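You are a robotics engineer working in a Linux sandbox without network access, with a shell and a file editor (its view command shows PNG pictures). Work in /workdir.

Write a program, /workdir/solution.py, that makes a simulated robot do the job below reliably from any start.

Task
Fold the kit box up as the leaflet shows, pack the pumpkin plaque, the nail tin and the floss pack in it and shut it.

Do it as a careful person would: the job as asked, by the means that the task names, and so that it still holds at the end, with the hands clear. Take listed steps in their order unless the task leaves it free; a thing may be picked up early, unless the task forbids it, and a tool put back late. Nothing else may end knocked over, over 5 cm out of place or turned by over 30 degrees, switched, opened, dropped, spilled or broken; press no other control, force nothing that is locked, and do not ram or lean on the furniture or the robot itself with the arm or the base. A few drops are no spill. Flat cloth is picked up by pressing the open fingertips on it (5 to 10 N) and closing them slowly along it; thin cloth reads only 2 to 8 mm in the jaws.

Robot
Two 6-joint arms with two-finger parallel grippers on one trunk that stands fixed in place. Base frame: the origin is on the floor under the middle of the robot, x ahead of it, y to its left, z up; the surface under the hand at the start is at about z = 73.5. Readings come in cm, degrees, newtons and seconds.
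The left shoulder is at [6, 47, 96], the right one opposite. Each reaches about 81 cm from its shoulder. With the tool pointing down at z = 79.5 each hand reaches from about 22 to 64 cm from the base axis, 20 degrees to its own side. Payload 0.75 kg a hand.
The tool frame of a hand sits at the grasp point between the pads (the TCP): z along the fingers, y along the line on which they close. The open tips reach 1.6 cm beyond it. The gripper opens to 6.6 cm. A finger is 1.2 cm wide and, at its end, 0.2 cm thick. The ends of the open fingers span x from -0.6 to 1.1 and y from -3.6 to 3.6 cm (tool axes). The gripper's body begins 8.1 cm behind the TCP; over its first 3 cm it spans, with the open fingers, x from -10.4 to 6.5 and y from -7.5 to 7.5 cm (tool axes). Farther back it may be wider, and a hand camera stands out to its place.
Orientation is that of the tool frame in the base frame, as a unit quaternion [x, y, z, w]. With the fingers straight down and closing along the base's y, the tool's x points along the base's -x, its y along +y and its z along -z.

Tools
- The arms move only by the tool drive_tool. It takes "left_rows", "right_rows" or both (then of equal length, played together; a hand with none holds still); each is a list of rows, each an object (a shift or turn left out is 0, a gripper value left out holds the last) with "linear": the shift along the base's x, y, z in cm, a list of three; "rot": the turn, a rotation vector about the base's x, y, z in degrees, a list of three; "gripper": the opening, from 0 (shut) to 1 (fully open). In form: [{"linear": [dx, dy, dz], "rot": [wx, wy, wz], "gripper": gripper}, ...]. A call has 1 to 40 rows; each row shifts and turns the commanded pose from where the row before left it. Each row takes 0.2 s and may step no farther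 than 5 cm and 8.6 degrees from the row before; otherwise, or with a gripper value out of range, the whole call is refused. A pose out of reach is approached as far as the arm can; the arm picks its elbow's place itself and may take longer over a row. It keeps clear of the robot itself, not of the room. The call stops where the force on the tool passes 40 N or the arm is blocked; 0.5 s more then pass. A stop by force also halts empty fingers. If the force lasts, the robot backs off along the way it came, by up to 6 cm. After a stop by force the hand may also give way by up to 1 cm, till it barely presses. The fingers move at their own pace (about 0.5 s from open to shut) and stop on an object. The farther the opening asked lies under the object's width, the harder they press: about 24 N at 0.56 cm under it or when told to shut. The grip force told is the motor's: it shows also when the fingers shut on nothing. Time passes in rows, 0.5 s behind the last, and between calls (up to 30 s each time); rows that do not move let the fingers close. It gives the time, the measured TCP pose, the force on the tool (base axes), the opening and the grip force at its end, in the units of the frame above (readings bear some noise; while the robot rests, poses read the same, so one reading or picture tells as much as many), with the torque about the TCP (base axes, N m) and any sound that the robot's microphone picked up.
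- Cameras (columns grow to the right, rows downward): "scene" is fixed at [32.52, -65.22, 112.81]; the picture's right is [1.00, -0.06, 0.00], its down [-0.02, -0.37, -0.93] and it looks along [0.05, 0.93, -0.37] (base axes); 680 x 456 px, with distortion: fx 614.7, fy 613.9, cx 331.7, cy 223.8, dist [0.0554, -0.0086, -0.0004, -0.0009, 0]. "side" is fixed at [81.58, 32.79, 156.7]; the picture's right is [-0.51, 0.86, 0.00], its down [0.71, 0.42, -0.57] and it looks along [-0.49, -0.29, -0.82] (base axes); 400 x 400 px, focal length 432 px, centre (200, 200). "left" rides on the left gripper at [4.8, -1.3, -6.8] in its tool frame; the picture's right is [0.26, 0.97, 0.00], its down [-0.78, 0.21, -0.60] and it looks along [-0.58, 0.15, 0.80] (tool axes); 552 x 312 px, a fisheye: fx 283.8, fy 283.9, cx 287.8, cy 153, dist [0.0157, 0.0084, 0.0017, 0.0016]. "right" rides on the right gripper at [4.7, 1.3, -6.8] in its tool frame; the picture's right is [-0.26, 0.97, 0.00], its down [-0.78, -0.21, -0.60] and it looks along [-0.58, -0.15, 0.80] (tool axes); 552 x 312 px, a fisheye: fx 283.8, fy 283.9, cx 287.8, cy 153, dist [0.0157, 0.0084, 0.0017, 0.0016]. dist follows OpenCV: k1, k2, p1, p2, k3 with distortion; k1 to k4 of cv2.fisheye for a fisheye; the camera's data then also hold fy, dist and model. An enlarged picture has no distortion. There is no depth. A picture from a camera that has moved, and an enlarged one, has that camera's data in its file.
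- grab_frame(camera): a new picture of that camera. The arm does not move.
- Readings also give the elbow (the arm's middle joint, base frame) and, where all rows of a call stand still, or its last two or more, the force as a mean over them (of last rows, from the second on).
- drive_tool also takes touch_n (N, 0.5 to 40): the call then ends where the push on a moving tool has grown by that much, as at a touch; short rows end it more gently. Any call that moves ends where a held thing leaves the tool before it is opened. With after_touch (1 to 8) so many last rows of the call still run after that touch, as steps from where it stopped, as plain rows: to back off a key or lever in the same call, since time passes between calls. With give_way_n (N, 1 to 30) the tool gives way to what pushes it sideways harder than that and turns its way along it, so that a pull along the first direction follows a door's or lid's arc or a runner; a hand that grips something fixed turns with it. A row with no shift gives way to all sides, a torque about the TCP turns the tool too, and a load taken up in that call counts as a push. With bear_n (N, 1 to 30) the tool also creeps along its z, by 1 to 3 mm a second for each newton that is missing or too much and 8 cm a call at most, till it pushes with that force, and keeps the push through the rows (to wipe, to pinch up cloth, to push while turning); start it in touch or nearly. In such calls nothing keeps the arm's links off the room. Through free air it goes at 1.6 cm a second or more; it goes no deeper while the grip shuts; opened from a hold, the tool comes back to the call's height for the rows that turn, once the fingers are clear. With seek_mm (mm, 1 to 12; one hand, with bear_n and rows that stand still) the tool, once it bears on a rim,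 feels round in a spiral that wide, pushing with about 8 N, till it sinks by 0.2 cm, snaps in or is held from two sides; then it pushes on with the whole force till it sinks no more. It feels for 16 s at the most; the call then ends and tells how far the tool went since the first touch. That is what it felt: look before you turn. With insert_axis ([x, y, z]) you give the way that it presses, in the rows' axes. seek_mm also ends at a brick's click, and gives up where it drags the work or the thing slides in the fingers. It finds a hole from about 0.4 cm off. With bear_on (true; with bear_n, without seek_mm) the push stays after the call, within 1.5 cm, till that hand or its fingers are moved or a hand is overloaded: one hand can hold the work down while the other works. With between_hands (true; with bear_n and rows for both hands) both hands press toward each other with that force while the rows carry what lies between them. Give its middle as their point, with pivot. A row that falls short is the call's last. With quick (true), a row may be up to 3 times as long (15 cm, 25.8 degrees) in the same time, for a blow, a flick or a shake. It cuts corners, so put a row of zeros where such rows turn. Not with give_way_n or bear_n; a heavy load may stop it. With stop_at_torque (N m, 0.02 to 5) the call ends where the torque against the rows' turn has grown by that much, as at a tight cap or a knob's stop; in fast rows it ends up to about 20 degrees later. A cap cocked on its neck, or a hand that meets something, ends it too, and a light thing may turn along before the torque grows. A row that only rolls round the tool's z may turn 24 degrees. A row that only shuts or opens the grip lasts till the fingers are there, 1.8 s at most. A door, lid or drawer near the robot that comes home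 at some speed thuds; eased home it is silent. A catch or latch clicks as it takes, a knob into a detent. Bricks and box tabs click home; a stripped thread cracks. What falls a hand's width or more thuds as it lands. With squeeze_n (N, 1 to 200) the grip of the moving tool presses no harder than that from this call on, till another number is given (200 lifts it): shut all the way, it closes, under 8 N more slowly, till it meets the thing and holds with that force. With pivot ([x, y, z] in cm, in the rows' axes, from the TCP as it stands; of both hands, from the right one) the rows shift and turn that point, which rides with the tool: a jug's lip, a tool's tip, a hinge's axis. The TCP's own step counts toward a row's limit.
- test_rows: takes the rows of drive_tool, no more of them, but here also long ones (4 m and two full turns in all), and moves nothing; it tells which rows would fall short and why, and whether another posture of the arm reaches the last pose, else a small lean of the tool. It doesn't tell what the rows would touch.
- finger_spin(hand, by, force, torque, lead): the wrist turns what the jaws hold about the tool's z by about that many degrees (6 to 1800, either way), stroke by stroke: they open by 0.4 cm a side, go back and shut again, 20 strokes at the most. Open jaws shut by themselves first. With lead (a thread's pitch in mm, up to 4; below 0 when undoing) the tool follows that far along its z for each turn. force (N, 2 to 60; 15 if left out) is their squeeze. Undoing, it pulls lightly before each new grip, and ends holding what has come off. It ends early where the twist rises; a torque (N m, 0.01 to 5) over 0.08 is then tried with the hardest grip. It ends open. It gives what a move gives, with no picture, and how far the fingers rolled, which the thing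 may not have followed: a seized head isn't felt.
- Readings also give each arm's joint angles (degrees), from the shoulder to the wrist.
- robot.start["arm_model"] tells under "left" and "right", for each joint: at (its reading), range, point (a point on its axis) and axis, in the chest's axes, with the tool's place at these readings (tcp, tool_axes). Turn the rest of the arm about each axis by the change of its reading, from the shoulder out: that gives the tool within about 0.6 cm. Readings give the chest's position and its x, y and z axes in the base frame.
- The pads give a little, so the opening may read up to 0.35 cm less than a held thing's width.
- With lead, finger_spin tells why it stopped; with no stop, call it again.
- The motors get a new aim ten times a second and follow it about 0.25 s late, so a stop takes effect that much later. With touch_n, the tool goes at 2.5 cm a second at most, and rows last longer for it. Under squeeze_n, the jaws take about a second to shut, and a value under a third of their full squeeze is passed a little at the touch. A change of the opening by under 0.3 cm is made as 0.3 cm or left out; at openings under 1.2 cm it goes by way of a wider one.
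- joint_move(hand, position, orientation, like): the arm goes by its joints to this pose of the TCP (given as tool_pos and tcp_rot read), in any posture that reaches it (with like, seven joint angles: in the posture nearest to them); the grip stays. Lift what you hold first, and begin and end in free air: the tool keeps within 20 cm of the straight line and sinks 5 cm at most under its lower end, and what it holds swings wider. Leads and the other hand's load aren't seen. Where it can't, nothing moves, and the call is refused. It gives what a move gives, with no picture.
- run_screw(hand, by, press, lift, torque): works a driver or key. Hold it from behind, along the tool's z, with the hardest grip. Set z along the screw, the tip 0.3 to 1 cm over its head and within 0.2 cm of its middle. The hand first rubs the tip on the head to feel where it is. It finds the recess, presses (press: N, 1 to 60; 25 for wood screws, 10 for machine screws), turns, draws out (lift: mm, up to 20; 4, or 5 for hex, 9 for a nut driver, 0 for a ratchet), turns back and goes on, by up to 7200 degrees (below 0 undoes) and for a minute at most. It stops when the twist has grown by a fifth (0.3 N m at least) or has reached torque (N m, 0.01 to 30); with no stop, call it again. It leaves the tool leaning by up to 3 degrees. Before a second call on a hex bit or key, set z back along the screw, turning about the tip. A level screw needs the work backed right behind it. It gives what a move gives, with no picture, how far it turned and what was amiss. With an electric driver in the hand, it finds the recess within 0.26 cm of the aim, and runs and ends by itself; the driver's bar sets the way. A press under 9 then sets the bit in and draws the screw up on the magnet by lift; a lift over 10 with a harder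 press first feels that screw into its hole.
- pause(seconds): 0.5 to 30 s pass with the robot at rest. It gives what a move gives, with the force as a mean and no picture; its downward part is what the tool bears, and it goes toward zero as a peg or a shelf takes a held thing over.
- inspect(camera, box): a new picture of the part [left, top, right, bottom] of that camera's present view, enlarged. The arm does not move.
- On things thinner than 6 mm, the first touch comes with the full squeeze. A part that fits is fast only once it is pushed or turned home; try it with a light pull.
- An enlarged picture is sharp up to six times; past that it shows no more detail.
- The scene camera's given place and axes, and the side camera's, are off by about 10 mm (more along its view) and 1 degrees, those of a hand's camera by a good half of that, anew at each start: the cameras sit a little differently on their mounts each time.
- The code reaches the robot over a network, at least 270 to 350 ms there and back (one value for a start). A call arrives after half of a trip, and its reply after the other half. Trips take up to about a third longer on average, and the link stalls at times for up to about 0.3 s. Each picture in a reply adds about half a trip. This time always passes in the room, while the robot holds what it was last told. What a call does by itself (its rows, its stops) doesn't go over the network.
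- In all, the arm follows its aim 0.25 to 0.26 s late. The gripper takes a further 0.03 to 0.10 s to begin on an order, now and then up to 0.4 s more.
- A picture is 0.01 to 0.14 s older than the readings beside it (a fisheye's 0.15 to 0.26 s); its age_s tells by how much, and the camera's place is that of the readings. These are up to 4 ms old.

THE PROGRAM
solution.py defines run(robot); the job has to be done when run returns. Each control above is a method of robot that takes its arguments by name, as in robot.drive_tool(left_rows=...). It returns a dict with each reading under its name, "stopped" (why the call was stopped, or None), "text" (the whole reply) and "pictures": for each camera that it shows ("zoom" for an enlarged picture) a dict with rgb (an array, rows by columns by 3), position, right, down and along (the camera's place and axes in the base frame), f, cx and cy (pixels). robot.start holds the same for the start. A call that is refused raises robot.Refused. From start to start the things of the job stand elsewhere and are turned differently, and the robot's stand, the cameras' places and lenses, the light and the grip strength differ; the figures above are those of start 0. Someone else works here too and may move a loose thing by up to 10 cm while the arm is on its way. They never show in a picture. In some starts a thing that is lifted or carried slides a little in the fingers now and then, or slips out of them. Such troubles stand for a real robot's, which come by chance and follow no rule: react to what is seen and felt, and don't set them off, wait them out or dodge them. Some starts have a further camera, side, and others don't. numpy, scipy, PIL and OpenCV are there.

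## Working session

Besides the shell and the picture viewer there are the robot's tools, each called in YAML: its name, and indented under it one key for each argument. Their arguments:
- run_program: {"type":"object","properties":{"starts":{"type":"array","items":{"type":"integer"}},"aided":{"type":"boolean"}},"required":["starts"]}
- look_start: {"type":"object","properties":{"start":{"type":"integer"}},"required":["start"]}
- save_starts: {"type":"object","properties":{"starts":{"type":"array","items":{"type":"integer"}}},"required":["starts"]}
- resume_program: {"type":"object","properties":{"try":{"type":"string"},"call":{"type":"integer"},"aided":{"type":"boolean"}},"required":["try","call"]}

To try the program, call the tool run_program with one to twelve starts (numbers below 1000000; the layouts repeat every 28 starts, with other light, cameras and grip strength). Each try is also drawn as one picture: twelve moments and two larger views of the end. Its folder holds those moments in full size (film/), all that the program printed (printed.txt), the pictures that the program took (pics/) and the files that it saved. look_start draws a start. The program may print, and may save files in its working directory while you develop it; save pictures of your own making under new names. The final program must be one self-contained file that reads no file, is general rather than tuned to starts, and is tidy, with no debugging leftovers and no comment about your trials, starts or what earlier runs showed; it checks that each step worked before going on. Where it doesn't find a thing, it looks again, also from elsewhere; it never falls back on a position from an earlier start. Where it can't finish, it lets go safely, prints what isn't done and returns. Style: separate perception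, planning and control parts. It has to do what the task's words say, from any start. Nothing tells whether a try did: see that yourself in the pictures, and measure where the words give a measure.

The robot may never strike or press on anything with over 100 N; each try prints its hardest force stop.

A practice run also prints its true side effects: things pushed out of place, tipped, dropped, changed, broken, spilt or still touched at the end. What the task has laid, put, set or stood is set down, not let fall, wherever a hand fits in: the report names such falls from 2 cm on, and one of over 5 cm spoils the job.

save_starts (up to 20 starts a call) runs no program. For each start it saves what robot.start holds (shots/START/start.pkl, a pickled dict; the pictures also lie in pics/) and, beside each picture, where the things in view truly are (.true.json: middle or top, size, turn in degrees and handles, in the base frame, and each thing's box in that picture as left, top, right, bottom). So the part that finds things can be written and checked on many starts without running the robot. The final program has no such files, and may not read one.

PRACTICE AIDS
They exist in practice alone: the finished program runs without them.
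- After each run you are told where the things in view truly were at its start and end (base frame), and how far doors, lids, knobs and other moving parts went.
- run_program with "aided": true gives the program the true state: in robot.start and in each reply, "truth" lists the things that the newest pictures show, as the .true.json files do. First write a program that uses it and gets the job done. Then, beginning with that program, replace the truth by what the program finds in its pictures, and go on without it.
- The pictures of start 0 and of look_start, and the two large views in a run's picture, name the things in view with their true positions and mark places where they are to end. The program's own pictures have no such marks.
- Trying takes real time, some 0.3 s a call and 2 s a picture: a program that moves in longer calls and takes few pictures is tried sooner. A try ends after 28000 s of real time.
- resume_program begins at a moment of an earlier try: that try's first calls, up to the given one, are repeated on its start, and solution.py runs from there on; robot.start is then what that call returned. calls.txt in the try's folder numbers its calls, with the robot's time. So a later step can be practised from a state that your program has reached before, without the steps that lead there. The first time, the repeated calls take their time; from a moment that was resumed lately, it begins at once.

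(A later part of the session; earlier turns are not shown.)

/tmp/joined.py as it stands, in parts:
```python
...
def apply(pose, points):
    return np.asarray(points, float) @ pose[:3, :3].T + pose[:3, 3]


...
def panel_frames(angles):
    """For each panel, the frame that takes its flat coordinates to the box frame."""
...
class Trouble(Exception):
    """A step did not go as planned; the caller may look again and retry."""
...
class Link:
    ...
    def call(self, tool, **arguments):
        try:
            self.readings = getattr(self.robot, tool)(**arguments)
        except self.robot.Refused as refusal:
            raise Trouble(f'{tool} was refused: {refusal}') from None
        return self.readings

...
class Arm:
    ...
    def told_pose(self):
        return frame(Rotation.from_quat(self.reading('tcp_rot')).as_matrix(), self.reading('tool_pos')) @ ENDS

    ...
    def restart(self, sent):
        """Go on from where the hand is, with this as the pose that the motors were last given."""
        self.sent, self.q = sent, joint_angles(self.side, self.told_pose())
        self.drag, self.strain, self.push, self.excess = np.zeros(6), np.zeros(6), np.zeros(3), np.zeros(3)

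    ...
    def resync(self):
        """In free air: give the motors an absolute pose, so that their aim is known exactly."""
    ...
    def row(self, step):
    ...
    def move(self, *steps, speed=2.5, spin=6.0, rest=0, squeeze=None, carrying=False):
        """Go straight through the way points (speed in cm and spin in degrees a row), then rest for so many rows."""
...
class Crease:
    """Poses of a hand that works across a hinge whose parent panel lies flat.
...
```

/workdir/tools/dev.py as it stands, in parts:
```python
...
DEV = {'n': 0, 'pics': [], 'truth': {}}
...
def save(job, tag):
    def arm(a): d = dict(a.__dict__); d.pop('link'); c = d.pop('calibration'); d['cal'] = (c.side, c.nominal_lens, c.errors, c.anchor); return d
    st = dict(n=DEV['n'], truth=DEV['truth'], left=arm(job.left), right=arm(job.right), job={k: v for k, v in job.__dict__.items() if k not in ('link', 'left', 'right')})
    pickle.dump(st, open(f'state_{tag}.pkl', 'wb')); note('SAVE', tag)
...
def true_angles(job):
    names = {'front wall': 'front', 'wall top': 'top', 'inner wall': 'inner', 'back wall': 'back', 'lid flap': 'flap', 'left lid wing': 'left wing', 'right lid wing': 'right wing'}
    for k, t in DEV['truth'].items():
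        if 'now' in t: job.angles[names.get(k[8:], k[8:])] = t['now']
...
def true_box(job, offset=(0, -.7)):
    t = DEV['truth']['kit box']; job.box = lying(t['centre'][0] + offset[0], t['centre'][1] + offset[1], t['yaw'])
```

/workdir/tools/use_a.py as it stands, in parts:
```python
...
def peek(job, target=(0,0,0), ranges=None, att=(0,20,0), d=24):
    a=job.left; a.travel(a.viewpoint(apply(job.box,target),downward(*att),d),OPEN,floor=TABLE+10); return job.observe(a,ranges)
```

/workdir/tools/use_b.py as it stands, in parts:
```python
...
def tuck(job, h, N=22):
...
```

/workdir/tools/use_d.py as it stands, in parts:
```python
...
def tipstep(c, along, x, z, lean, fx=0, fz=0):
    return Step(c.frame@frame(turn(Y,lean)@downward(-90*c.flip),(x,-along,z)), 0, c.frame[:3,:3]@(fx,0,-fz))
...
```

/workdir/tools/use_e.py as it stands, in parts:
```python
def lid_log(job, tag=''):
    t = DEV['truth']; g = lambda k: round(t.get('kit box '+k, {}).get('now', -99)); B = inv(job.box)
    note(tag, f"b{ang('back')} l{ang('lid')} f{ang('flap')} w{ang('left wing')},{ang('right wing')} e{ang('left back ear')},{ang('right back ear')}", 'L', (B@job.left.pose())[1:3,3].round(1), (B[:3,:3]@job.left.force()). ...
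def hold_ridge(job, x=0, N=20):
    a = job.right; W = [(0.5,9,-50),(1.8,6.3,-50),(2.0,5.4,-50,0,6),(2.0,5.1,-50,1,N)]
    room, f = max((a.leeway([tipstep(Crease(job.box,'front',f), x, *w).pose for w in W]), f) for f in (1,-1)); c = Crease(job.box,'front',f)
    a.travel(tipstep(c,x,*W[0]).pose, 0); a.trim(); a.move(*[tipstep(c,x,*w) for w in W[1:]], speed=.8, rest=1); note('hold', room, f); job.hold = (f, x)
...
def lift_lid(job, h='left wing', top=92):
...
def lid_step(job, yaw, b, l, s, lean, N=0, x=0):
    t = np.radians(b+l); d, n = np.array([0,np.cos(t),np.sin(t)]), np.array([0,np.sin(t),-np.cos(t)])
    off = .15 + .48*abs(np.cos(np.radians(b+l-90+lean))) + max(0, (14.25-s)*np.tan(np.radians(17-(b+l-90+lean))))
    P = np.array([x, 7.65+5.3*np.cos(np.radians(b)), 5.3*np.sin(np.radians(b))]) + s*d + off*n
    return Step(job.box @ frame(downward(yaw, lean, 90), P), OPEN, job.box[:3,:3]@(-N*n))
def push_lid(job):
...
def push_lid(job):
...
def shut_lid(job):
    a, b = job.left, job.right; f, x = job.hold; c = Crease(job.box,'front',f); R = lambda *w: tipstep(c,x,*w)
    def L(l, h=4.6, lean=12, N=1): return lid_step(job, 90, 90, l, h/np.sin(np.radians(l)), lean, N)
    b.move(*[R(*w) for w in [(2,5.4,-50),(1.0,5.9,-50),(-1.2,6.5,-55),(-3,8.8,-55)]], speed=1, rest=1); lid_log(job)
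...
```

View /workdir/pics/m.png

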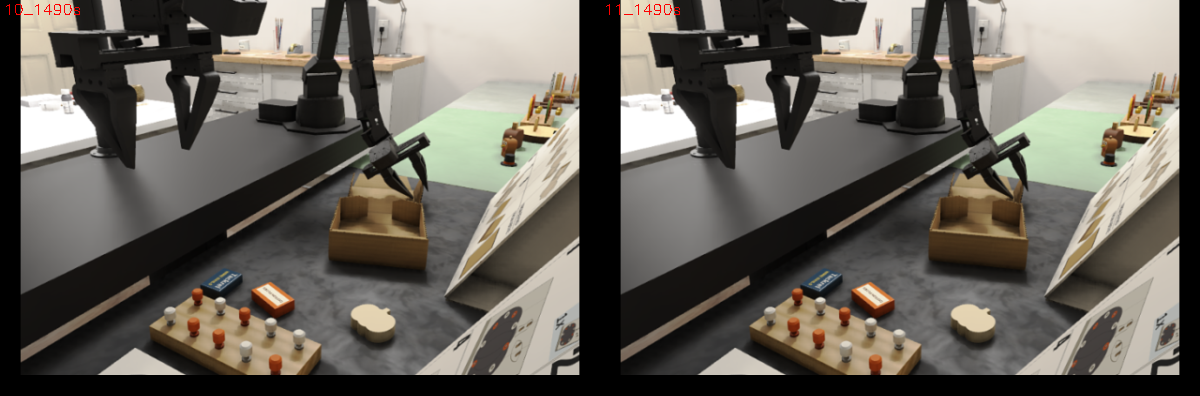

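```bash
cd /workdir
cat >> tools/dev.py <<'E'
def adopt(job, n):
    DEV['n'] = n; start = job.link.readings
    for t in start.get('truth', []): DEV['truth'][t['name']] = {**t, 'n': n}
    for a in (job.left, job.right): a.squeeze = 0; a.restart(a.told_pose()); a.resync()
E
cat > tools/e.py <<'E'
def experiment(job):
    adopt(job,747); true_box(job,(0,.4)); true_angles(job); job.angles.update({'flap':62,'right wing':90})
    for h in ('left back ear','right back ear'): tuck(job,h,13); peek(job,(0,8,0),d=30); true_box(job,(0,.4)); true_angles(job)
    save(job,'tucked'); hold_ridge(job); lift_lid(job); push_lid(job); shut_lid(job); peek(job); save(job,'shut')
E
python3 tools/mk.py 066 flap
```

```text
/workdir/runs/066_start16/state_flap.pkl call 695
```

resume_program:
  try: "074_start16"
  call: 747
  aided: true

```text
start 16: the program ran to its end; ended at 1688 s after 50 calls; force stops 0; side effects: kit lid is still touched; picture: runs/077_start16/film.png
truly, at the start (base frame, cm): kit box middle [35.7, 11.0, 73.6], turned 5.0 degrees; pumpkin plaque middle [47.9, -13.1, 74.3], turned -20.0 degrees; kit box inside top [35.7, 11.2, 73.8], turned 5.0 degrees; nail tin middle [25.0, -16.9, 74.3], turned -88.0 degrees; floss pack middle [33.8, -16.2, 74.3], turned 161.0 degrees; kit box left side middle [25.4, 10.2, 73.6], turned to -0.0 degrees (shut 90.0, open 0.0); kit box front wall middle [36.5, 0.7, 73.6], turned to -0.0 degrees (shut 90.0, open 0.0); kit box back wall middle [34.8, 21.3, 73.6], turned to -0.0 degrees (shut 90.0, open 0.0); string pin middle [30.8, -23.6, 75.9], turned -90.0 degrees; kit box right side middle [46.0, 11.9, 73.6], turned to -0.0 degrees (shut 90.0, open 0.0); string pin middle [26.8, -23.6, 75.9],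 turned -90.0 degrees; kit box left front ear middle [26.3, -0.1, 73.6], turned to -0.0 degrees (shut 90.0, open 0.0); string pin middle [34.8, -23.6, 75.9], turned -90.0 degrees; kit box wall top middle [36.8, -2.2, 73.6], turned to -0.0 degrees (shut 90.0, open 0.0); kit box left back ear middle [24.6, 20.4, 73.6], turned to 0.0 degrees (shut 90.0, open 0.0); string pin middle [38.8, -23.6, 75.9], turned -90.0 degrees
truly, at the end (base frame, cm): kit box middle [31.9, 1.5, 73.7], turned -5.0 degrees; pumpkin plaque middle [47.9, -13.1, 74.3], turned -20.0 degrees; kit box inside top [31.9, 1.7, 73.8], turned -5.0 degrees; nail tin middle [25.0, -16.9, 74.3], turned -88.0 degrees; floss pack middle [33.8, -16.2, 74.3], turned 161.0 degrees; kit box lid middle [32.7, 10.4, 85.6], turned to 30.8 degrees (shut 90.0, open 0.0); kit box right side middle [39.5, 0.8, 76.3], turned to 89.8 degrees (shut 90.0, open 0.0); kit box wall top middle [31.2, -5.8, 78.9], turned to 93.7 degrees (shut 90.0, open 0.0); kit box right lid wing middle [39.7, 7.7, 85.7], turned to 90.2 degrees (shut 90.0, open 0.0); kit box back wall middle [32.7, 10.2, 76.1], turned to 66.4 degrees (shut 90.0, open 0.0); kit box inner wall middle [31.3, -5.4, 76.3], turned to 85.5 degrees (shut 90.0, open 0.0); kit box front wall middle [31.2, -6.1, 76.3], turned to 89.5 degrees (shut 90.0, open 0.0); kit box right back ear middle [37.2, 8.0, 76.3], turned to 96.9 degrees (shut 90.0, open 0.0); kit box left lid wing middle [25.6, 9.0, 85.7], turned to 96.6 degrees (shut 90.0, open 0.0); kit box left back ear middle [27.8, 9.0, 76.3], turned to 94.1 degrees (shut 90.0, open 0.0); kit box lid flap middle [32.4, 7.4, 93.5], turned to 62.6 degrees (shut 90.0, open 0.0)
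truly, parts that move: kit box left side turns from 90 (shut) to 0 (open) degrees: -0 at the start, -0 to 91.3 on the way, 89.8 at the end; kit box front wall turns from 90 (shut) to 0 (open) degrees: -0 at the start, -0 to 90.6 on the way, 89.5 at the end; kit box back wall turns from 90 (shut) to 0 (open) degrees: -0 at the start, -0.1 to 90.6 on the way, 66.4 at the end; kit box right side turns from 90 (shut) to 0 (open) degrees: -0 at the start, -0 to 91.5 on the way, 89.8 at the end; kit box left front ear turns from 90 (shut) to 0 (open) degrees: -0 at the start, -0 to 90.4 on the way, 89.6 at the end; kit box wall top turns from 90 (shut) to 0 (open) degrees: -0 at the start, -0 to 94.1 on the way, 93.7 at the end; kit box left back ear turns from 90 (shut) to 0 (open) degrees: 0 at the start, 0 to 172 on the way, 94.1 at the end; kit box lid flap turns from 90 (shut) to 0 (open) degrees: 26.5 at the start, 26.5 to 119.2 on the way, 62.6 at the end
```

```bash
cd /workdir; tools/lg 1 'close\|hoist\|seen\|room' | sed -E 's/ [a-z]+=[-0-9?]*//g' | sed -E '/^[0-9]+ (10|20|35|55|75) b/d'
```

```text
== 077_start16
757 left back ear -1 7.32 60 91 | 92 91 w4.1/4.2 | 144 91 w3.0/3.0 | 161 91 w4.3/4.4 | 172 89 w6.0/6.3 [36.5,12.6 0]
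769 right back ear -1 4.37 60 91 | 103 91 w4.1/4.2 | 155 91 w3.0/3.1 | 163 91 w4.3/4.4 | 172 89 w6.1/6.3 [35.8,12.0 0]
773 SAVE tucked [36.2,11.3 0]
775 hold 5.46 1 [36.2,11.4 0]
775 lift 1.13 -1 [36.2,11.4 0]
778 0.29 b0 l0 f62 w99,90 e?,? L [21.6 2.3] [0 1 3] R [-1 -4 25] [36.2,11.4 0]
784 92 b? l5 f62 w97,90 e90,? L [4.9 14 ] [-4 7 -0] R [0 -3 23] [36.3,11.4 -1]
785 b? l2 f62 w97,90 e90,? L [13.5 13 ] [2 -2 0] R [2 -2 22] [36.3,11.4 -1]
787 b? l0 f62 w97,? e90,98 L [11.6 19.6] [-0 0 -2] R [-0 -1 22] [36.3,11.4 -1]
787 push 7.09 -90 [36.3,11.4 -1]
791 (60, 0) b59 l3 f63 w97,90 e?,? L [16 12.9] [-0 1 -2] R [-1 -4 25] [36.3,11.4 -1]
792 (80, 2) b79 l4 f63 w97,90 e?,? L [10.3 12.9] [-3 2 -0] R [-1 -4 25] [36.3,11.4 -1]
793 (90, 14) b91 l17 f63 w97,90 e92,? L [6.3 11.2] [-2 3 1] R [-1 -4 24] [36.3,11.4 -1]
794 (90, 35) b91 l36 f63 w97,90 e93,97 L [4.5 10.2] [-2 3 4] R [0 -3 23] [36.3,11.4 -1]
795 (90, 50) b91 l50 f63 w97,90 e94,97 L [3.2 9.4] [-3 4 2] R [-2 -2 23] [36.3,11.4 -1]
795 SAVE nearly [36.3,11.4 -1]
796 b91 l50 f63 w97,90 e94,97 L [3.1 9.4] [-2 3 1] R [2 2 -3] [36.3,11.2 0]
797 FAIL Trouble('the left hand fell short: row 20 (row 20: joint 6 at its end (1 is at the shoulder); short by 0.2 cm and 3.0 degrees)') [('experiment', 1112), ('shut_lid', 1101), ('move', 617), ('send', 633)] [31.9,1.5 -5
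```

```bash
cd /workdir; sed -i 's/return lid_step(job, 90, 90, l, h/return lid_step(job, job.yaw, 90, l, h/; s/; note(.push., room, yaw)/; note("push", room, yaw); job.yaw = yaw/' tools/use_e.py
cat > tools/e.py <<'E'
def experiment(job):
    job.yaw=-90; shut_lid(job); peek(job); save(job,'shut')
E
python3 tools/mk.py 077 nearly
```

```text
/workdir/runs/077_start16/state_nearly.pkl call 795
```

resume_program:
  try: "077_start16"
  call: 795
  aided: true

```text
start 16: the program ran to its end; ended at 1737 s after 23 calls; force stops 0; side effects: kit lid is still touched; picture: runs/078_start16/film.png
truly, at the start (base frame, cm): kit box middle [35.7, 11.0, 73.6], turned 5.0 degrees; pumpkin plaque middle [47.9, -13.1, 74.3], turned -20.0 degrees; kit box inside top [35.7, 11.2, 73.8], turned 5.0 degrees; nail tin middle [25.0, -16.9, 74.3], turned -88.0 degrees; floss pack middle [33.8, -16.2, 74.3], turned 161.0 degrees; kit box left side middle [25.4, 10.2, 73.6], turned to -0.0 degrees (shut 90.0, open 0.0); kit box front wall middle [36.5, 0.7, 73.6], turned to -0.0 degrees (shut 90.0, open 0.0); kit box back wall middle [34.8, 21.3, 73.6], turned to -0.0 degrees (shut 90.0, open 0.0); string pin middle [30.8, -23.6, 75.9], turned -90.0 degrees; kit box right side middle [46.0, 11.9, 73.6], turned to -0.0 degrees (shut 90.0, open 0.0); string pin middle [26.8, -23.6, 75.9], turned -90.0 degrees; kit box left front ear middle [26.3, -0.1, 73.6], turned to -0.0 degrees (shut 90.0, open 0.0); string pin middle [34.8, -23.6, 75.9], turned -90.0 degrees; kit box wall top middle [36.8, -2.2, 73.6], turned to -0.0 degrees (shut 90.0, open 0.0); kit box left back ear middle [24.6, 20.4, 73.6], turned to 0.0 degrees (shut 90.0, open 0.0);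 string pin middle [38.8, -23.6, 75.9], turned -90.0 degrees
truly, at the end (base frame, cm): kit box middle [36.8, 4.1, 73.7], turned 14.0 degrees; pumpkin plaque middle [47.9, -13.1, 74.3], turned -20.0 degrees; kit box inside top [36.8, 4.3, 73.8], turned 14.0 degrees; nail tin middle [25.0, -16.9, 74.3], turned -88.0 degrees; floss pack middle [33.8, -16.2, 74.3], turned 161.0 degrees; kit box lid middle [35.5, 9.2, 84.4], turned to 56.0 degrees (shut 90.0, open 0.0); kit box lid flap middle [37.1, 3.0, 90.6], turned to 43.2 degrees (shut 90.0, open 0.0); kit box wall top middle [38.6, -3.0, 78.9], turned to 93.7 degrees (shut 90.0, open 0.0); kit box left lid wing middle [29.2, 5.7, 83.5], turned to 96.6 degrees (shut 90.0, open 0.0); kit box front wall middle [38.7, -3.3, 76.3], turned to 89.5 degrees (shut 90.0, open 0.0); kit box inner wall middle [38.5, -2.6, 76.3], turned to 85.5 degrees (shut 90.0, open 0.0); kit box left front ear middle [34.0, -4.1, 76.3], turned to 89.6 degrees (shut 90.0, open 0.0); kit box right lid wing middle [42.9, 9.2, 83.5], turned to 90.2 degrees (shut 90.0, open 0.0); kit box back wall middle [34.7, 12.4, 76.2], turned to 70.4 degrees (shut 90.0, open 0.0); kit box left back ear middle [30.4, 10.1, 76.3], turned to 88.9 degrees (shut 90.0, open 0.0); kit box left side middle [29.4, 2.3, 76.3], turned to 89.8 degrees (shut 90.0, open 0.0)
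truly, parts that move: kit box left side turns from 90 (shut) to 0 (open) degrees: -0 at the start, -0 to 91.3 on the way, 89.8 at the end; kit box front wall turns from 90 (shut) to 0 (open) degrees: -0 at the start, -0 to 90.6 on the way, 89.5 at the end; kit box back wall turns from 90 (shut) to 0 (open) degrees: -0 at the start, -0 to 90.7 on the way, 70.4 at the end; kit box right side turns from 90 (shut) to 0 (open) degrees: -0 at the start, -0 to 91.4 on the way, 89.8 at the end; kit box left front ear turns from 90 (shut) to 0 (open) degrees: -0 at the start, -0 to 89.6 on the way, 89.6 at the end; kit box wall top turns from 90 (shut) to 0 (open) degrees: -0 at the start, -0 to 94.1 on the way, 93.7 at the end; kit box left back ear turns from 90 (shut) to 0 (open) degrees: 0 at the start, 0 to 172 on the way, 88.9 at the end; kit box right back ear turns from 90 (shut) to 0 (open) degrees: 60.4 at the start, 60.4 to 172 on the way, 89.5 at the end
```

```bash
cd /workdir; tools/lg 1 'close\|hoist\|seen\|room' | sed -E 's/ [a-z]+=[-0-9?]*//g' | sed -E '/^[0-9]+ (10|20|35|55|75) b/d'
```

```text
== 078_start16
796 b91 l49 f63 w97,90 e94,97 L [3.1 9.4] [-2 2 1] R [2 3 -2] [36.3,11.2 0]
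797 61 b91 l59 f63 w97,90 e94,97 L [3 8.2] [-3 4 2] R [2 4 -3] [36.4,11.1 0]
798 b91 l57 f82 w97,90 e94,97 L [3.1 8.3] [-5 7 14] R [-2 -8 -2] [36.4,11.1 0]
800 66 b91 l58 f94 w97,90 e94,97 L [3 8.3] [-3 6 16] R [2 -6 -2] [36.4,11.0 0]
802 70 b91 l61 f94 w97,90 e95,97 L [2.8 8 ] [-3 5 19] R [1 -4 -3] [36.4,11.0 -1]
804 74 b91 l64 f94 w97,90 e96,97 L [2.7 7.8] [-3 6 21] R [1 -4 -6] [36.4,11.0 -1]
806 78 b91 l65 f91 w97,90 e96,97 L [2.6 7.7] [-4 5 24] R [3 -3 -5] [36.4,11.0 -1]
807 b87 l82 f46 w97,90 e91,91 L [2.8 6.5] [0 -1 3] R [3 3 -3] [36.3,11.2 0]
807 SAVE in [36.3,11.2 0]
808 84 b87 l86 f46 w97,90 e90,90 L [2.8 6.1] [1 -2 3] R [2 2 -2] [36.3,11.2 0]
809 90 b88 l88 f36 w97,90 e90,90 L [2.7 5.9] [0 0 9] R [3 2 -1] [36.3,11.2 0]
810 90 b88 l88 f30 w97,90 e90,90 L [2.7 5.8] [-0 -0 12] R [2 3 -3] [36.3,11.2 0]
811 90 b87 l90 f20 w97,90 e90,90 L [2.8 5.8] [1 -2 16] R [2 3 -2] [36.3,11.2 0]
812 90 b88 l88 f33 w97,90 e90,90 L [2.7 5.9] [-1 0 1] R [2 2 -3] [36.4,11.2 0]
813 84 b87 l85 f43 w97,90 e90,90 L [2.9 6.2] [-0 1 -1] R [3 3 -1] [36.4,11.2 0]
814 70 b86 l74 f43 w97,90 e90,90 L [3.1 7.3] [0 0 -2] R [2 3 -2] [36.4,11.0 0]
815 50 b80 l58 f43 w97,90 e89,90 L [3.2 9.5] [0 0 -2] R [2 3 -2] [36.4,10.1 0]
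816 b80 l58 f43 w97,90 e89,90 L [3.2 9.5] [0 0 -2] R [2 3 -2] [36.4,10.0 0]
818 SAVE shut [36.8,4.1 14]
```

```bash
cd /workdir
cat >> tools/use_e.py <<'E'
def together(job, lefts, rights):
    r = job.link.call('drive_tool', left_rows=[job.left.row(s) for s in lefts], right_rows=[job.right.row(s) for s in rights])
    if r['stopped']: raise Trouble(r['stopped'])
def shut_lid(job):
    a, b = job.left, job.right; f, x = job.hold; c = Crease(job.box,'front',f); R = lambda *w: tipstep(c,x,*w); f0 = job.angles['flap']
    def L(l, h=7, lean=12, N=1): return lid_step(job, job.yaw, 90, l, h/np.sin(np.radians(l)), lean, N)
    def F(l, f, N=0, r=2.8):
        p = apply(panel_frames({'back':90,'lid':l,'flap':f})['flap'], (0, 27.2+r, -.35)); n = np.radians(l+f-180)
        return R(p[1]+7.65, p[2], -55, N*np.cos(n), -N*np.sin(n))
    b.move(*[R(*w) for w in [(2,5.4,-50),(1.0,5.9,-50),(-1.2,6.5,-55),(-3,8.8,-55)]], speed=1, rest=1); lid_log(job)
    a.move(L(53), L(58), speed=.6, rest=1); lid_log(job,58)
    b.move(F(58,f0-15), F(58,f0), F(58,112,4), speed=.6, rest=1); lid_log(job)
    for ls in ((60,62,64,64),(66,68,70,70),(72,74,76,76)):
        together(job, [L(l,N=4) for l in ls], [F(l,112,4) for l in ls]); lid_log(job,ls[-1])
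    b.move(R(-2,7,-55), R(-6,12,-40), rest=1); lid_log(job); save(job,'in')
    for l, N in ((84,5),(90,5),(90,10),(90,16)): a.move(L(l,N=N), speed=.6, rest=1); lid_log(job,l)
    for l in (90,84,70,50): a.move(L(l,N=0), speed=.6, rest=1); lid_log(job,l)
    job.link.call('pause', seconds=20); lid_log(job)
E
python3 tools/mk.py 077 nearly
```

```text
/workdir/runs/077_start16/state_nearly.pkl call 795
```

resume_program:
  try: "077_start16"
  call: 795
  aided: true

```text
start 16: the program ran to its end; ended at 1737 s after 18 calls; force stops 0; side effects: kit lid is still touched; picture: runs/079_start16/film.png
truly, at the start (base frame, cm): kit box middle [35.7, 11.0, 73.6], turned 5.0 degrees; pumpkin plaque middle [47.9, -13.1, 74.3], turned -20.0 degrees; kit box inside top [35.7, 11.2, 73.8], turned 5.0 degrees; nail tin middle [25.0, -16.9, 74.3], turned -88.0 degrees; floss pack middle [33.8, -16.2, 74.3], turned 161.0 degrees; kit box left side middle [25.4, 10.2, 73.6], turned to -0.0 degrees (shut 90.0, open 0.0); kit box front wall middle [36.5, 0.7, 73.6], turned to -0.0 degrees (shut 90.0, open 0.0); kit box back wall middle [34.8, 21.3, 73.6], turned to -0.0 degrees (shut 90.0, open 0.0); string pin middle [30.8, -23.6, 75.9], turned -90.0 degrees; kit box right side middle [46.0, 11.9, 73.6], turned to -0.0 degrees (shut 90.0, open 0.0); string pin middle [26.8, -23.6, 75.9], turned -90.0 degrees; kit box left front ear middle [26.3, -0.1, 73.6], turned to -0.0 degrees (shut 90.0, open 0.0); string pin middle [34.8, -23.6, 75.9], turned -90.0 degrees; kit box wall top middle [36.8, -2.2, 73.6], turned to -0.0 degrees (shut 90.0, open 0.0); kit box left back ear middle [24.6, 20.4, 73.6], turned to 0.0 degrees (shut 90.0, open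 0.0); string pin middle [38.8, -23.6, 75.9], turned -90.0 degrees
truly, at the end (base frame, cm): kit box middle [38.4, -5.1, 73.7], turned 0.0 degrees; pumpkin plaque middle [48.8, -14.1, 74.3], turned -15.0 degrees; kit box inside top [38.4, -4.9, 73.8], turned 0.0 degrees; nail tin middle [25.0, -16.9, 74.3], turned -88.0 degrees; floss pack middle [33.8, -16.2, 74.3], turned 161.0 degrees; kit box left lid wing middle [31.4, 2.4, 85.7], turned to 96.6 degrees (shut 90.0, open 0.0); kit box lid middle [38.4, 4.5, 85.5], turned to 30.3 degrees (shut 90.0, open 0.0); kit box lid flap middle [38.4, 2.0, 93.5], turned to 62.9 degrees (shut 90.0, open 0.0); kit box right lid wing middle [45.6, 2.5, 85.7], turned to 90.1 degrees (shut 90.0, open 0.0); kit box left back ear middle [33.6, 2.0, 76.3], turned to 94.1 degrees (shut 90.0, open 0.0); kit box left side middle [30.8, -5.2, 76.3], turned to 89.8 degrees (shut 90.0, open 0.0); kit box wall top middle [38.5, -12.5, 78.9], turned to 93.7 degrees (shut 90.0, open 0.0); kit box back wall middle [38.4, 3.7, 76.0], turned to 63.4 degrees (shut 90.0, open 0.0); kit box right back ear middle [43.1, 1.9, 76.3], turned to 97.0 degrees (shut 90.0, open 0.0); kit box inner wall middle [38.5, -12.1, 76.3], turned to 85.5 degrees (shut 90.0, open 0.0); kit box left front ear middle [33.7, -12.5, 76.3], turned to 89.6 degrees (shut 90.0, open 0.0)
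truly, parts that move: kit box left side turns from 90 (shut) to 0 (open) degrees: -0 at the start, -0 to 89.8 on the way, 89.8 at the end; kit box front wall turns from 90 (shut) to 0 (open) degrees: -0 at the start, -0 to 90.5 on the way, 89.5 at the end; kit box back wall turns from 90 (shut) to 0 (open) degrees: -0 at the start, -0 to 90.6 on the way, 63.4 at the end; kit box right side turns from 90 (shut) to 0 (open) degrees: -0 at the start, -0 to 89.8 on the way, 89.8 at the end; kit box left front ear turns from 90 (shut) to 0 (open) degrees: -0 at the start, -0 to 90.4 on the way, 89.6 at the end; kit box wall top turns from 90 (shut) to 0 (open) degrees: -0 at the start, -0 to 94.1 on the way, 93.7 at the end; kit box left back ear turns from 90 (shut) to 0 (open) degrees: 0 at the start, 0 to 94.1 on the way, 94.1 at the end; kit box lid turns from 90 (shut) to 0 (open) degrees: 50 at the start, 28.5 to 50 on the way, 30.3 at the end
```

```bash
cd /workdir; tools/lg 1 'close\|hoist\|seen\|room' | sed -E 's/ [a-z]+=[-0-9?]*//g' | sed -E '/^[0-9]+ (10|20|35|55|75) b/d'
```

```text
== 079_start16
796 b91 l49 f63 w97,90 e94,97 L [3.1 9.4] [-2 2 1] R [2 3 -2] [36.3,11.2 0]
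797 58 b77 l33 f63 w97,90 e94,97 L [0.8 9.9] [-1 2 1] R [2 4 -3] [36.4,4.5 0]
798 b67 l30 f63 w97,90 e94,97 L [0.8 9.9] [-1 1 0] R [-1 -3 1] [36.4,2.3 0]
799 64 b66 l30 f63 w97,90 e94,97 L [0.4 9 ] [1 -0 1] R [0 0 2] [36.3,1.7 0]
800 70 b66 l30 f63 w97,90 e94,97 L [0.4 8.1] [0 -0 2] R [1 1 1] [36.3,1.5 -1]
801 76 b65 l32 f67 w97,90 e94,97 L [0.5 7.1] [-0 0 2] R [-2 -2 2] [36.3,1.4 -1]
802 b58 l31 f71 w97,90 e94,97 L [0.4 7.1] [0 -0 2] R [1 1 -3] [36.5,-1.0 1]
802 SAVE in [36.5,-1.0 1]
803 84 b56 l33 f82 w97,90 e94,97 L [0.5 6.2] [0 -1 2] R [-1 1 -2] [36.5,-1.0 1]
804 90 b52 l38 f88 w97,90 e94,97 L [0.6 5.5] [-1 -0 4] R [-0 0 -2] [36.5,-1.0 1]
805 90 b48 l43 f89 w97,90 e94,97 L [0.8 5.2] [-1 0 2] R [0 -0 -2] [36.5,-1.0 1]
806 90 b43 l49 f91 w97,90 e94,97 L [1.2 4.7] [1 0 4] R [0 1 -2] [36.5,-1.0 1]
807 90 b53 l37 f87 w97,90 e94,97 L [0.5 5.6] [-0 0 -3] R [-1 0 -3] [36.6,-1.0 0]
808 84 b54 l34 f80 w97,90 e94,97 L [0.6 6.3] [0 1 -2] R [-1 1 -3] [36.6,-1.0 0]
809 70 b57 l31 f63 w97,90 e94,97 L [0.7 8 ] [0 1 -2] R [1 0 -2] [36.6,-1.0 0]
810 50 b57 l28 f63 w97,90 e94,? L [0.8 11.4] [-1 -1 -3] R [-1 0 -2] [36.6,-1.3 0]
811 b57 l28 f63 w97,90 e94,? L [0.8 11.4] [0 -0 -2] R [-0 0 -2] [36.6,-1.3 0]
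813 SAVE shut [38.4,-5.1 0]
```

```bash
cd /workdir; python3 - <<'E'
s=open('/workdir/tools/use_e.py').read()
s=s.replace("""    b.move(*[R(*w) for w in [(2,5.4,-50),(1.0,5.9,-50),(-1.2,6.5,-55),(-3,8.8,-55)]], speed=1, rest=1); lid_log(job)
    a.move(L(53), L(58), speed=.6, rest=1); lid_log(job,58)
    b.move(F(""","""    a.move(L(50), L(55), speed=.8, rest=1); lid_log(job,55)
    b.move(*[R(*w) for w in [(2,5.4,-50),(1.0,5.9,-50),(-1.2,6.5,-55),(-3,8.8,-55)]], speed=1, rest=1); lid_log(job)
    a.move(L(58), speed=.6, rest=1); lid_log(job,58)
    b.move(F(""")
open('/workdir/tools/use_e.py','w').write(s)
E
python3 tools/mk.py 077 nearly
```

```text
/workdir/runs/077_start16/state_nearly.pkl call 795
```

resume_program:
  try: "077_start16"
  call: 795
  aided: true

```text
start 16: the program ran to its end; ended at 1738 s after 19 calls; force stops 0; side effects: kit flap is still touched; picture: runs/080_start16/film.png
truly, at the start (base frame, cm): kit box middle [35.7, 11.0, 73.6], turned 5.0 degrees; pumpkin plaque middle [47.9, -13.1, 74.3], turned -20.0 degrees; kit box inside top [35.7, 11.2, 73.8], turned 5.0 degrees; nail tin middle [25.0, -16.9, 74.3], turned -88.0 degrees; floss pack middle [33.8, -16.2, 74.3], turned 161.0 degrees; kit box left side middle [25.4, 10.2, 73.6], turned to -0.0 degrees (shut 90.0, open 0.0); kit box front wall middle [36.5, 0.7, 73.6], turned to -0.0 degrees (shut 90.0, open 0.0); kit box back wall middle [34.8, 21.3, 73.6], turned to -0.0 degrees (shut 90.0, open 0.0); string pin middle [30.8, -23.6, 75.9], turned -90.0 degrees; kit box right side middle [46.0, 11.9, 73.6], turned to -0.0 degrees (shut 90.0, open 0.0); string pin middle [26.8, -23.6, 75.9], turned -90.0 degrees; kit box left front ear middle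 [26.3, -0.1, 73.6], turned to -0.0 degrees (shut 90.0, open 0.0); string pin middle [34.8, -23.6, 75.9], turned -90.0 degrees; kit box wall top middle [36.8, -2.2, 73.6], turned to -0.0 degrees (shut 90.0, open 0.0); kit box left back ear middle [24.6, 20.4, 73.6], turned to 0.0 degrees (shut 90.0, open 0.0); string pin middle [38.8, -23.6, 75.9], turned -90.0 degrees
truly, at the end (base frame, cm): kit box middle [35.5, 11.8, 73.7], turned 7.0 degrees; pumpkin plaque middle [47.9, -13.1, 74.3], turned -20.0 degrees; kit box inside top [35.4, 11.9, 73.8], turned 7.0 degrees; nail tin middle [25.0, -16.9, 74.3], turned -88.0 degrees; floss pack middle [33.8, -16.2, 74.3], turned 161.0 degrees; kit box lid flap middle [36.2, 6.3, 87.7], turned to 19.9 degrees (shut 90.0, open 0.0); kit box lid middle [35.2, 14.2, 83.0], turned to 61.8 degrees (shut 90.0, open 0.0); kit box left lid wing middle [28.4, 11.9, 81.6], turned to 96.6 degrees (shut 90.0, open 0.0); kit box wall top middle [36.4, 4.5, 78.9], turned to 93.7 degrees (shut 90.0, open 0.0); kit box right lid wing middle [42.5, 13.7, 81.6], turned to 90.2 degrees (shut 90.0, open 0.0); kit box front wall middle [36.4, 4.2, 76.3], turned to 89.5 degrees (shut 90.0, open 0.0); kit box inner wall middle [36.3, 4.9, 76.3], turned to 85.5 degrees (shut 90.0, open 0.0); kit box left side middle [27.9, 10.8, 76.3], turned to 89.8 degrees (shut 90.0, open 0.0); kit box left back ear middle [29.9, 18.4, 76.3], turned to 90.8 degrees (shut 90.0, open 0.0); kit box right side middle [43.1, 12.7, 76.3], turned to 89.8 degrees (shut 90.0, open 0.0); kit box back wall middle [34.5, 19.7, 76.3], turned to 83.1 degrees (shut 90.0, open 0.0)
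truly, parts that move: kit box left side turns from 90 (shut) to 0 (open) degrees: -0 at the start, -0 to 89.8 on the way, 89.8 at the end; kit box front wall turns from 90 (shut) to 0 (open) degrees: -0 at the start, -0 to 90.5 on the way, 89.5 at the end; kit box back wall turns from 90 (shut) to 0 (open) degrees: -0 at the start, -0 to 90.6 on the way, 83.1 at the end; kit box right side turns from 90 (shut) to 0 (open) degrees: -0 at the start, -0 to 89.8 on the way, 89.8 at the end; kit box left front ear turns from 90 (shut) to 0 (open) degrees: -0 at the start, -0 to 90.4 on the way, 89.6 at the end; kit box wall top turns from 90 (shut) to 0 (open) degrees: -0 at the start, -0 to 94.1 on the way, 93.7 at the end; kit box left back ear turns from 90 (shut) to 0 (open) degrees: 0 at the start, 0 to 94.2 on the way, 90.8 at the end; kit box lid turns from 90 (shut) to 0 (open) degrees: 50 at the start, 50 to 90.3 on the way, 61.8 at the end
```

```bash
cd /workdir; tools/lg 1 'close\|hoist\|seen\|room' | sed -E 's/ [a-z]+=[-0-9?]*//g' | sed -E '/^[0-9]+ (10|20|35|75) b/d'
```

```text
== 080_start16
796 55 b91 l54 f63 w97,90 e?,? L [0.7 10.6] [1 -0 2] R [-0 -3 24] [36.3,11.4 -1]
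797 b91 l55 f63 w97,90 e94,? L [0.7 10.6] [0 1 2] R [2 3 -3] [36.3,11.4 -1]
798 58 b91 l58 f63 w97,90 e94,? L [0.6 10.1] [-0 -1 3] R [3 3 -3] [36.3,11.4 0]
799 b91 l64 f72 w97,90 e?,? L [0.7 10 ] [0 -0 1] R [-2 -3 2] [35.8,13.5 0]
800 64 b91 l70 f66 w97,90 e?,? L [0.5 9 ] [-0 0 3] R [1 1 2] [35.6,13.7 0]
801 70 b91 l75 f66 w97,90 e?,? L [0.4 8.1] [0 -0 2] R [-1 -0 2] [35.6,13.9 0]
802 76 b91 l80 f64 w97,90 e?,? L [0.4 7.2] [0 -0 2] R [-1 -0 1] [35.6,14.0 0]
803 b91 l80 f63 w97,90 e?,? L [0.4 7.2] [1 -1 1] R [-1 1 -2] [35.6,14.0 0]
803 SAVE in [35.6,14.0 0]
804 84 b91 l85 f42 w97,90 e?,? L [0.4 6.3] [0 -2 5] R [0 0 -3] [35.6,14.0 0]
805 90 b91 l87 f16 w97,90 e?,? L [0.3 5.9] [-1 0 10] R [-0 -0 -2] [35.6,14.0 0]
806 90 b90 l89 f-2 w97,90 e?,? L [0.4 5.7] [-0 -0 11] R [0 -0 -2] [35.6,14.0 0]
807 90 b89 l90 f-5 w97,90 e?,? L [0.4 5.7] [0 0 17] R [-1 0 -3] [35.6,14.0 0]
808 90 b89 l88 f15 w97,90 e?,? L [0.2 6 ] [-0 -1 -0] R [-1 0 -3] [35.8,13.9 0]
809 84 b88 l87 f18 w97,90 e?,? L [0.3 6.4] [1 -0 -2] R [1 0 -2] [35.9,13.9 0]
810 70 b87 l78 f18 w97,90 e?,? L [0.7 8.1] [0 0 -3] R [0 1 -2] [35.8,13.9 0]
811 50 b84 l65 f18 w97,90 e?,? L [0.8 11.5] [1 -0 -2] R [-0 1 -2] [35.8,13.6 0]
812 b84 l65 f18 w97,90 e?,? L [0.8 11.6] [0 -0 -2] R [-0 0 -2] [35.8,13.6 0]
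814 SAVE shut [35.5,11.8 7]
```

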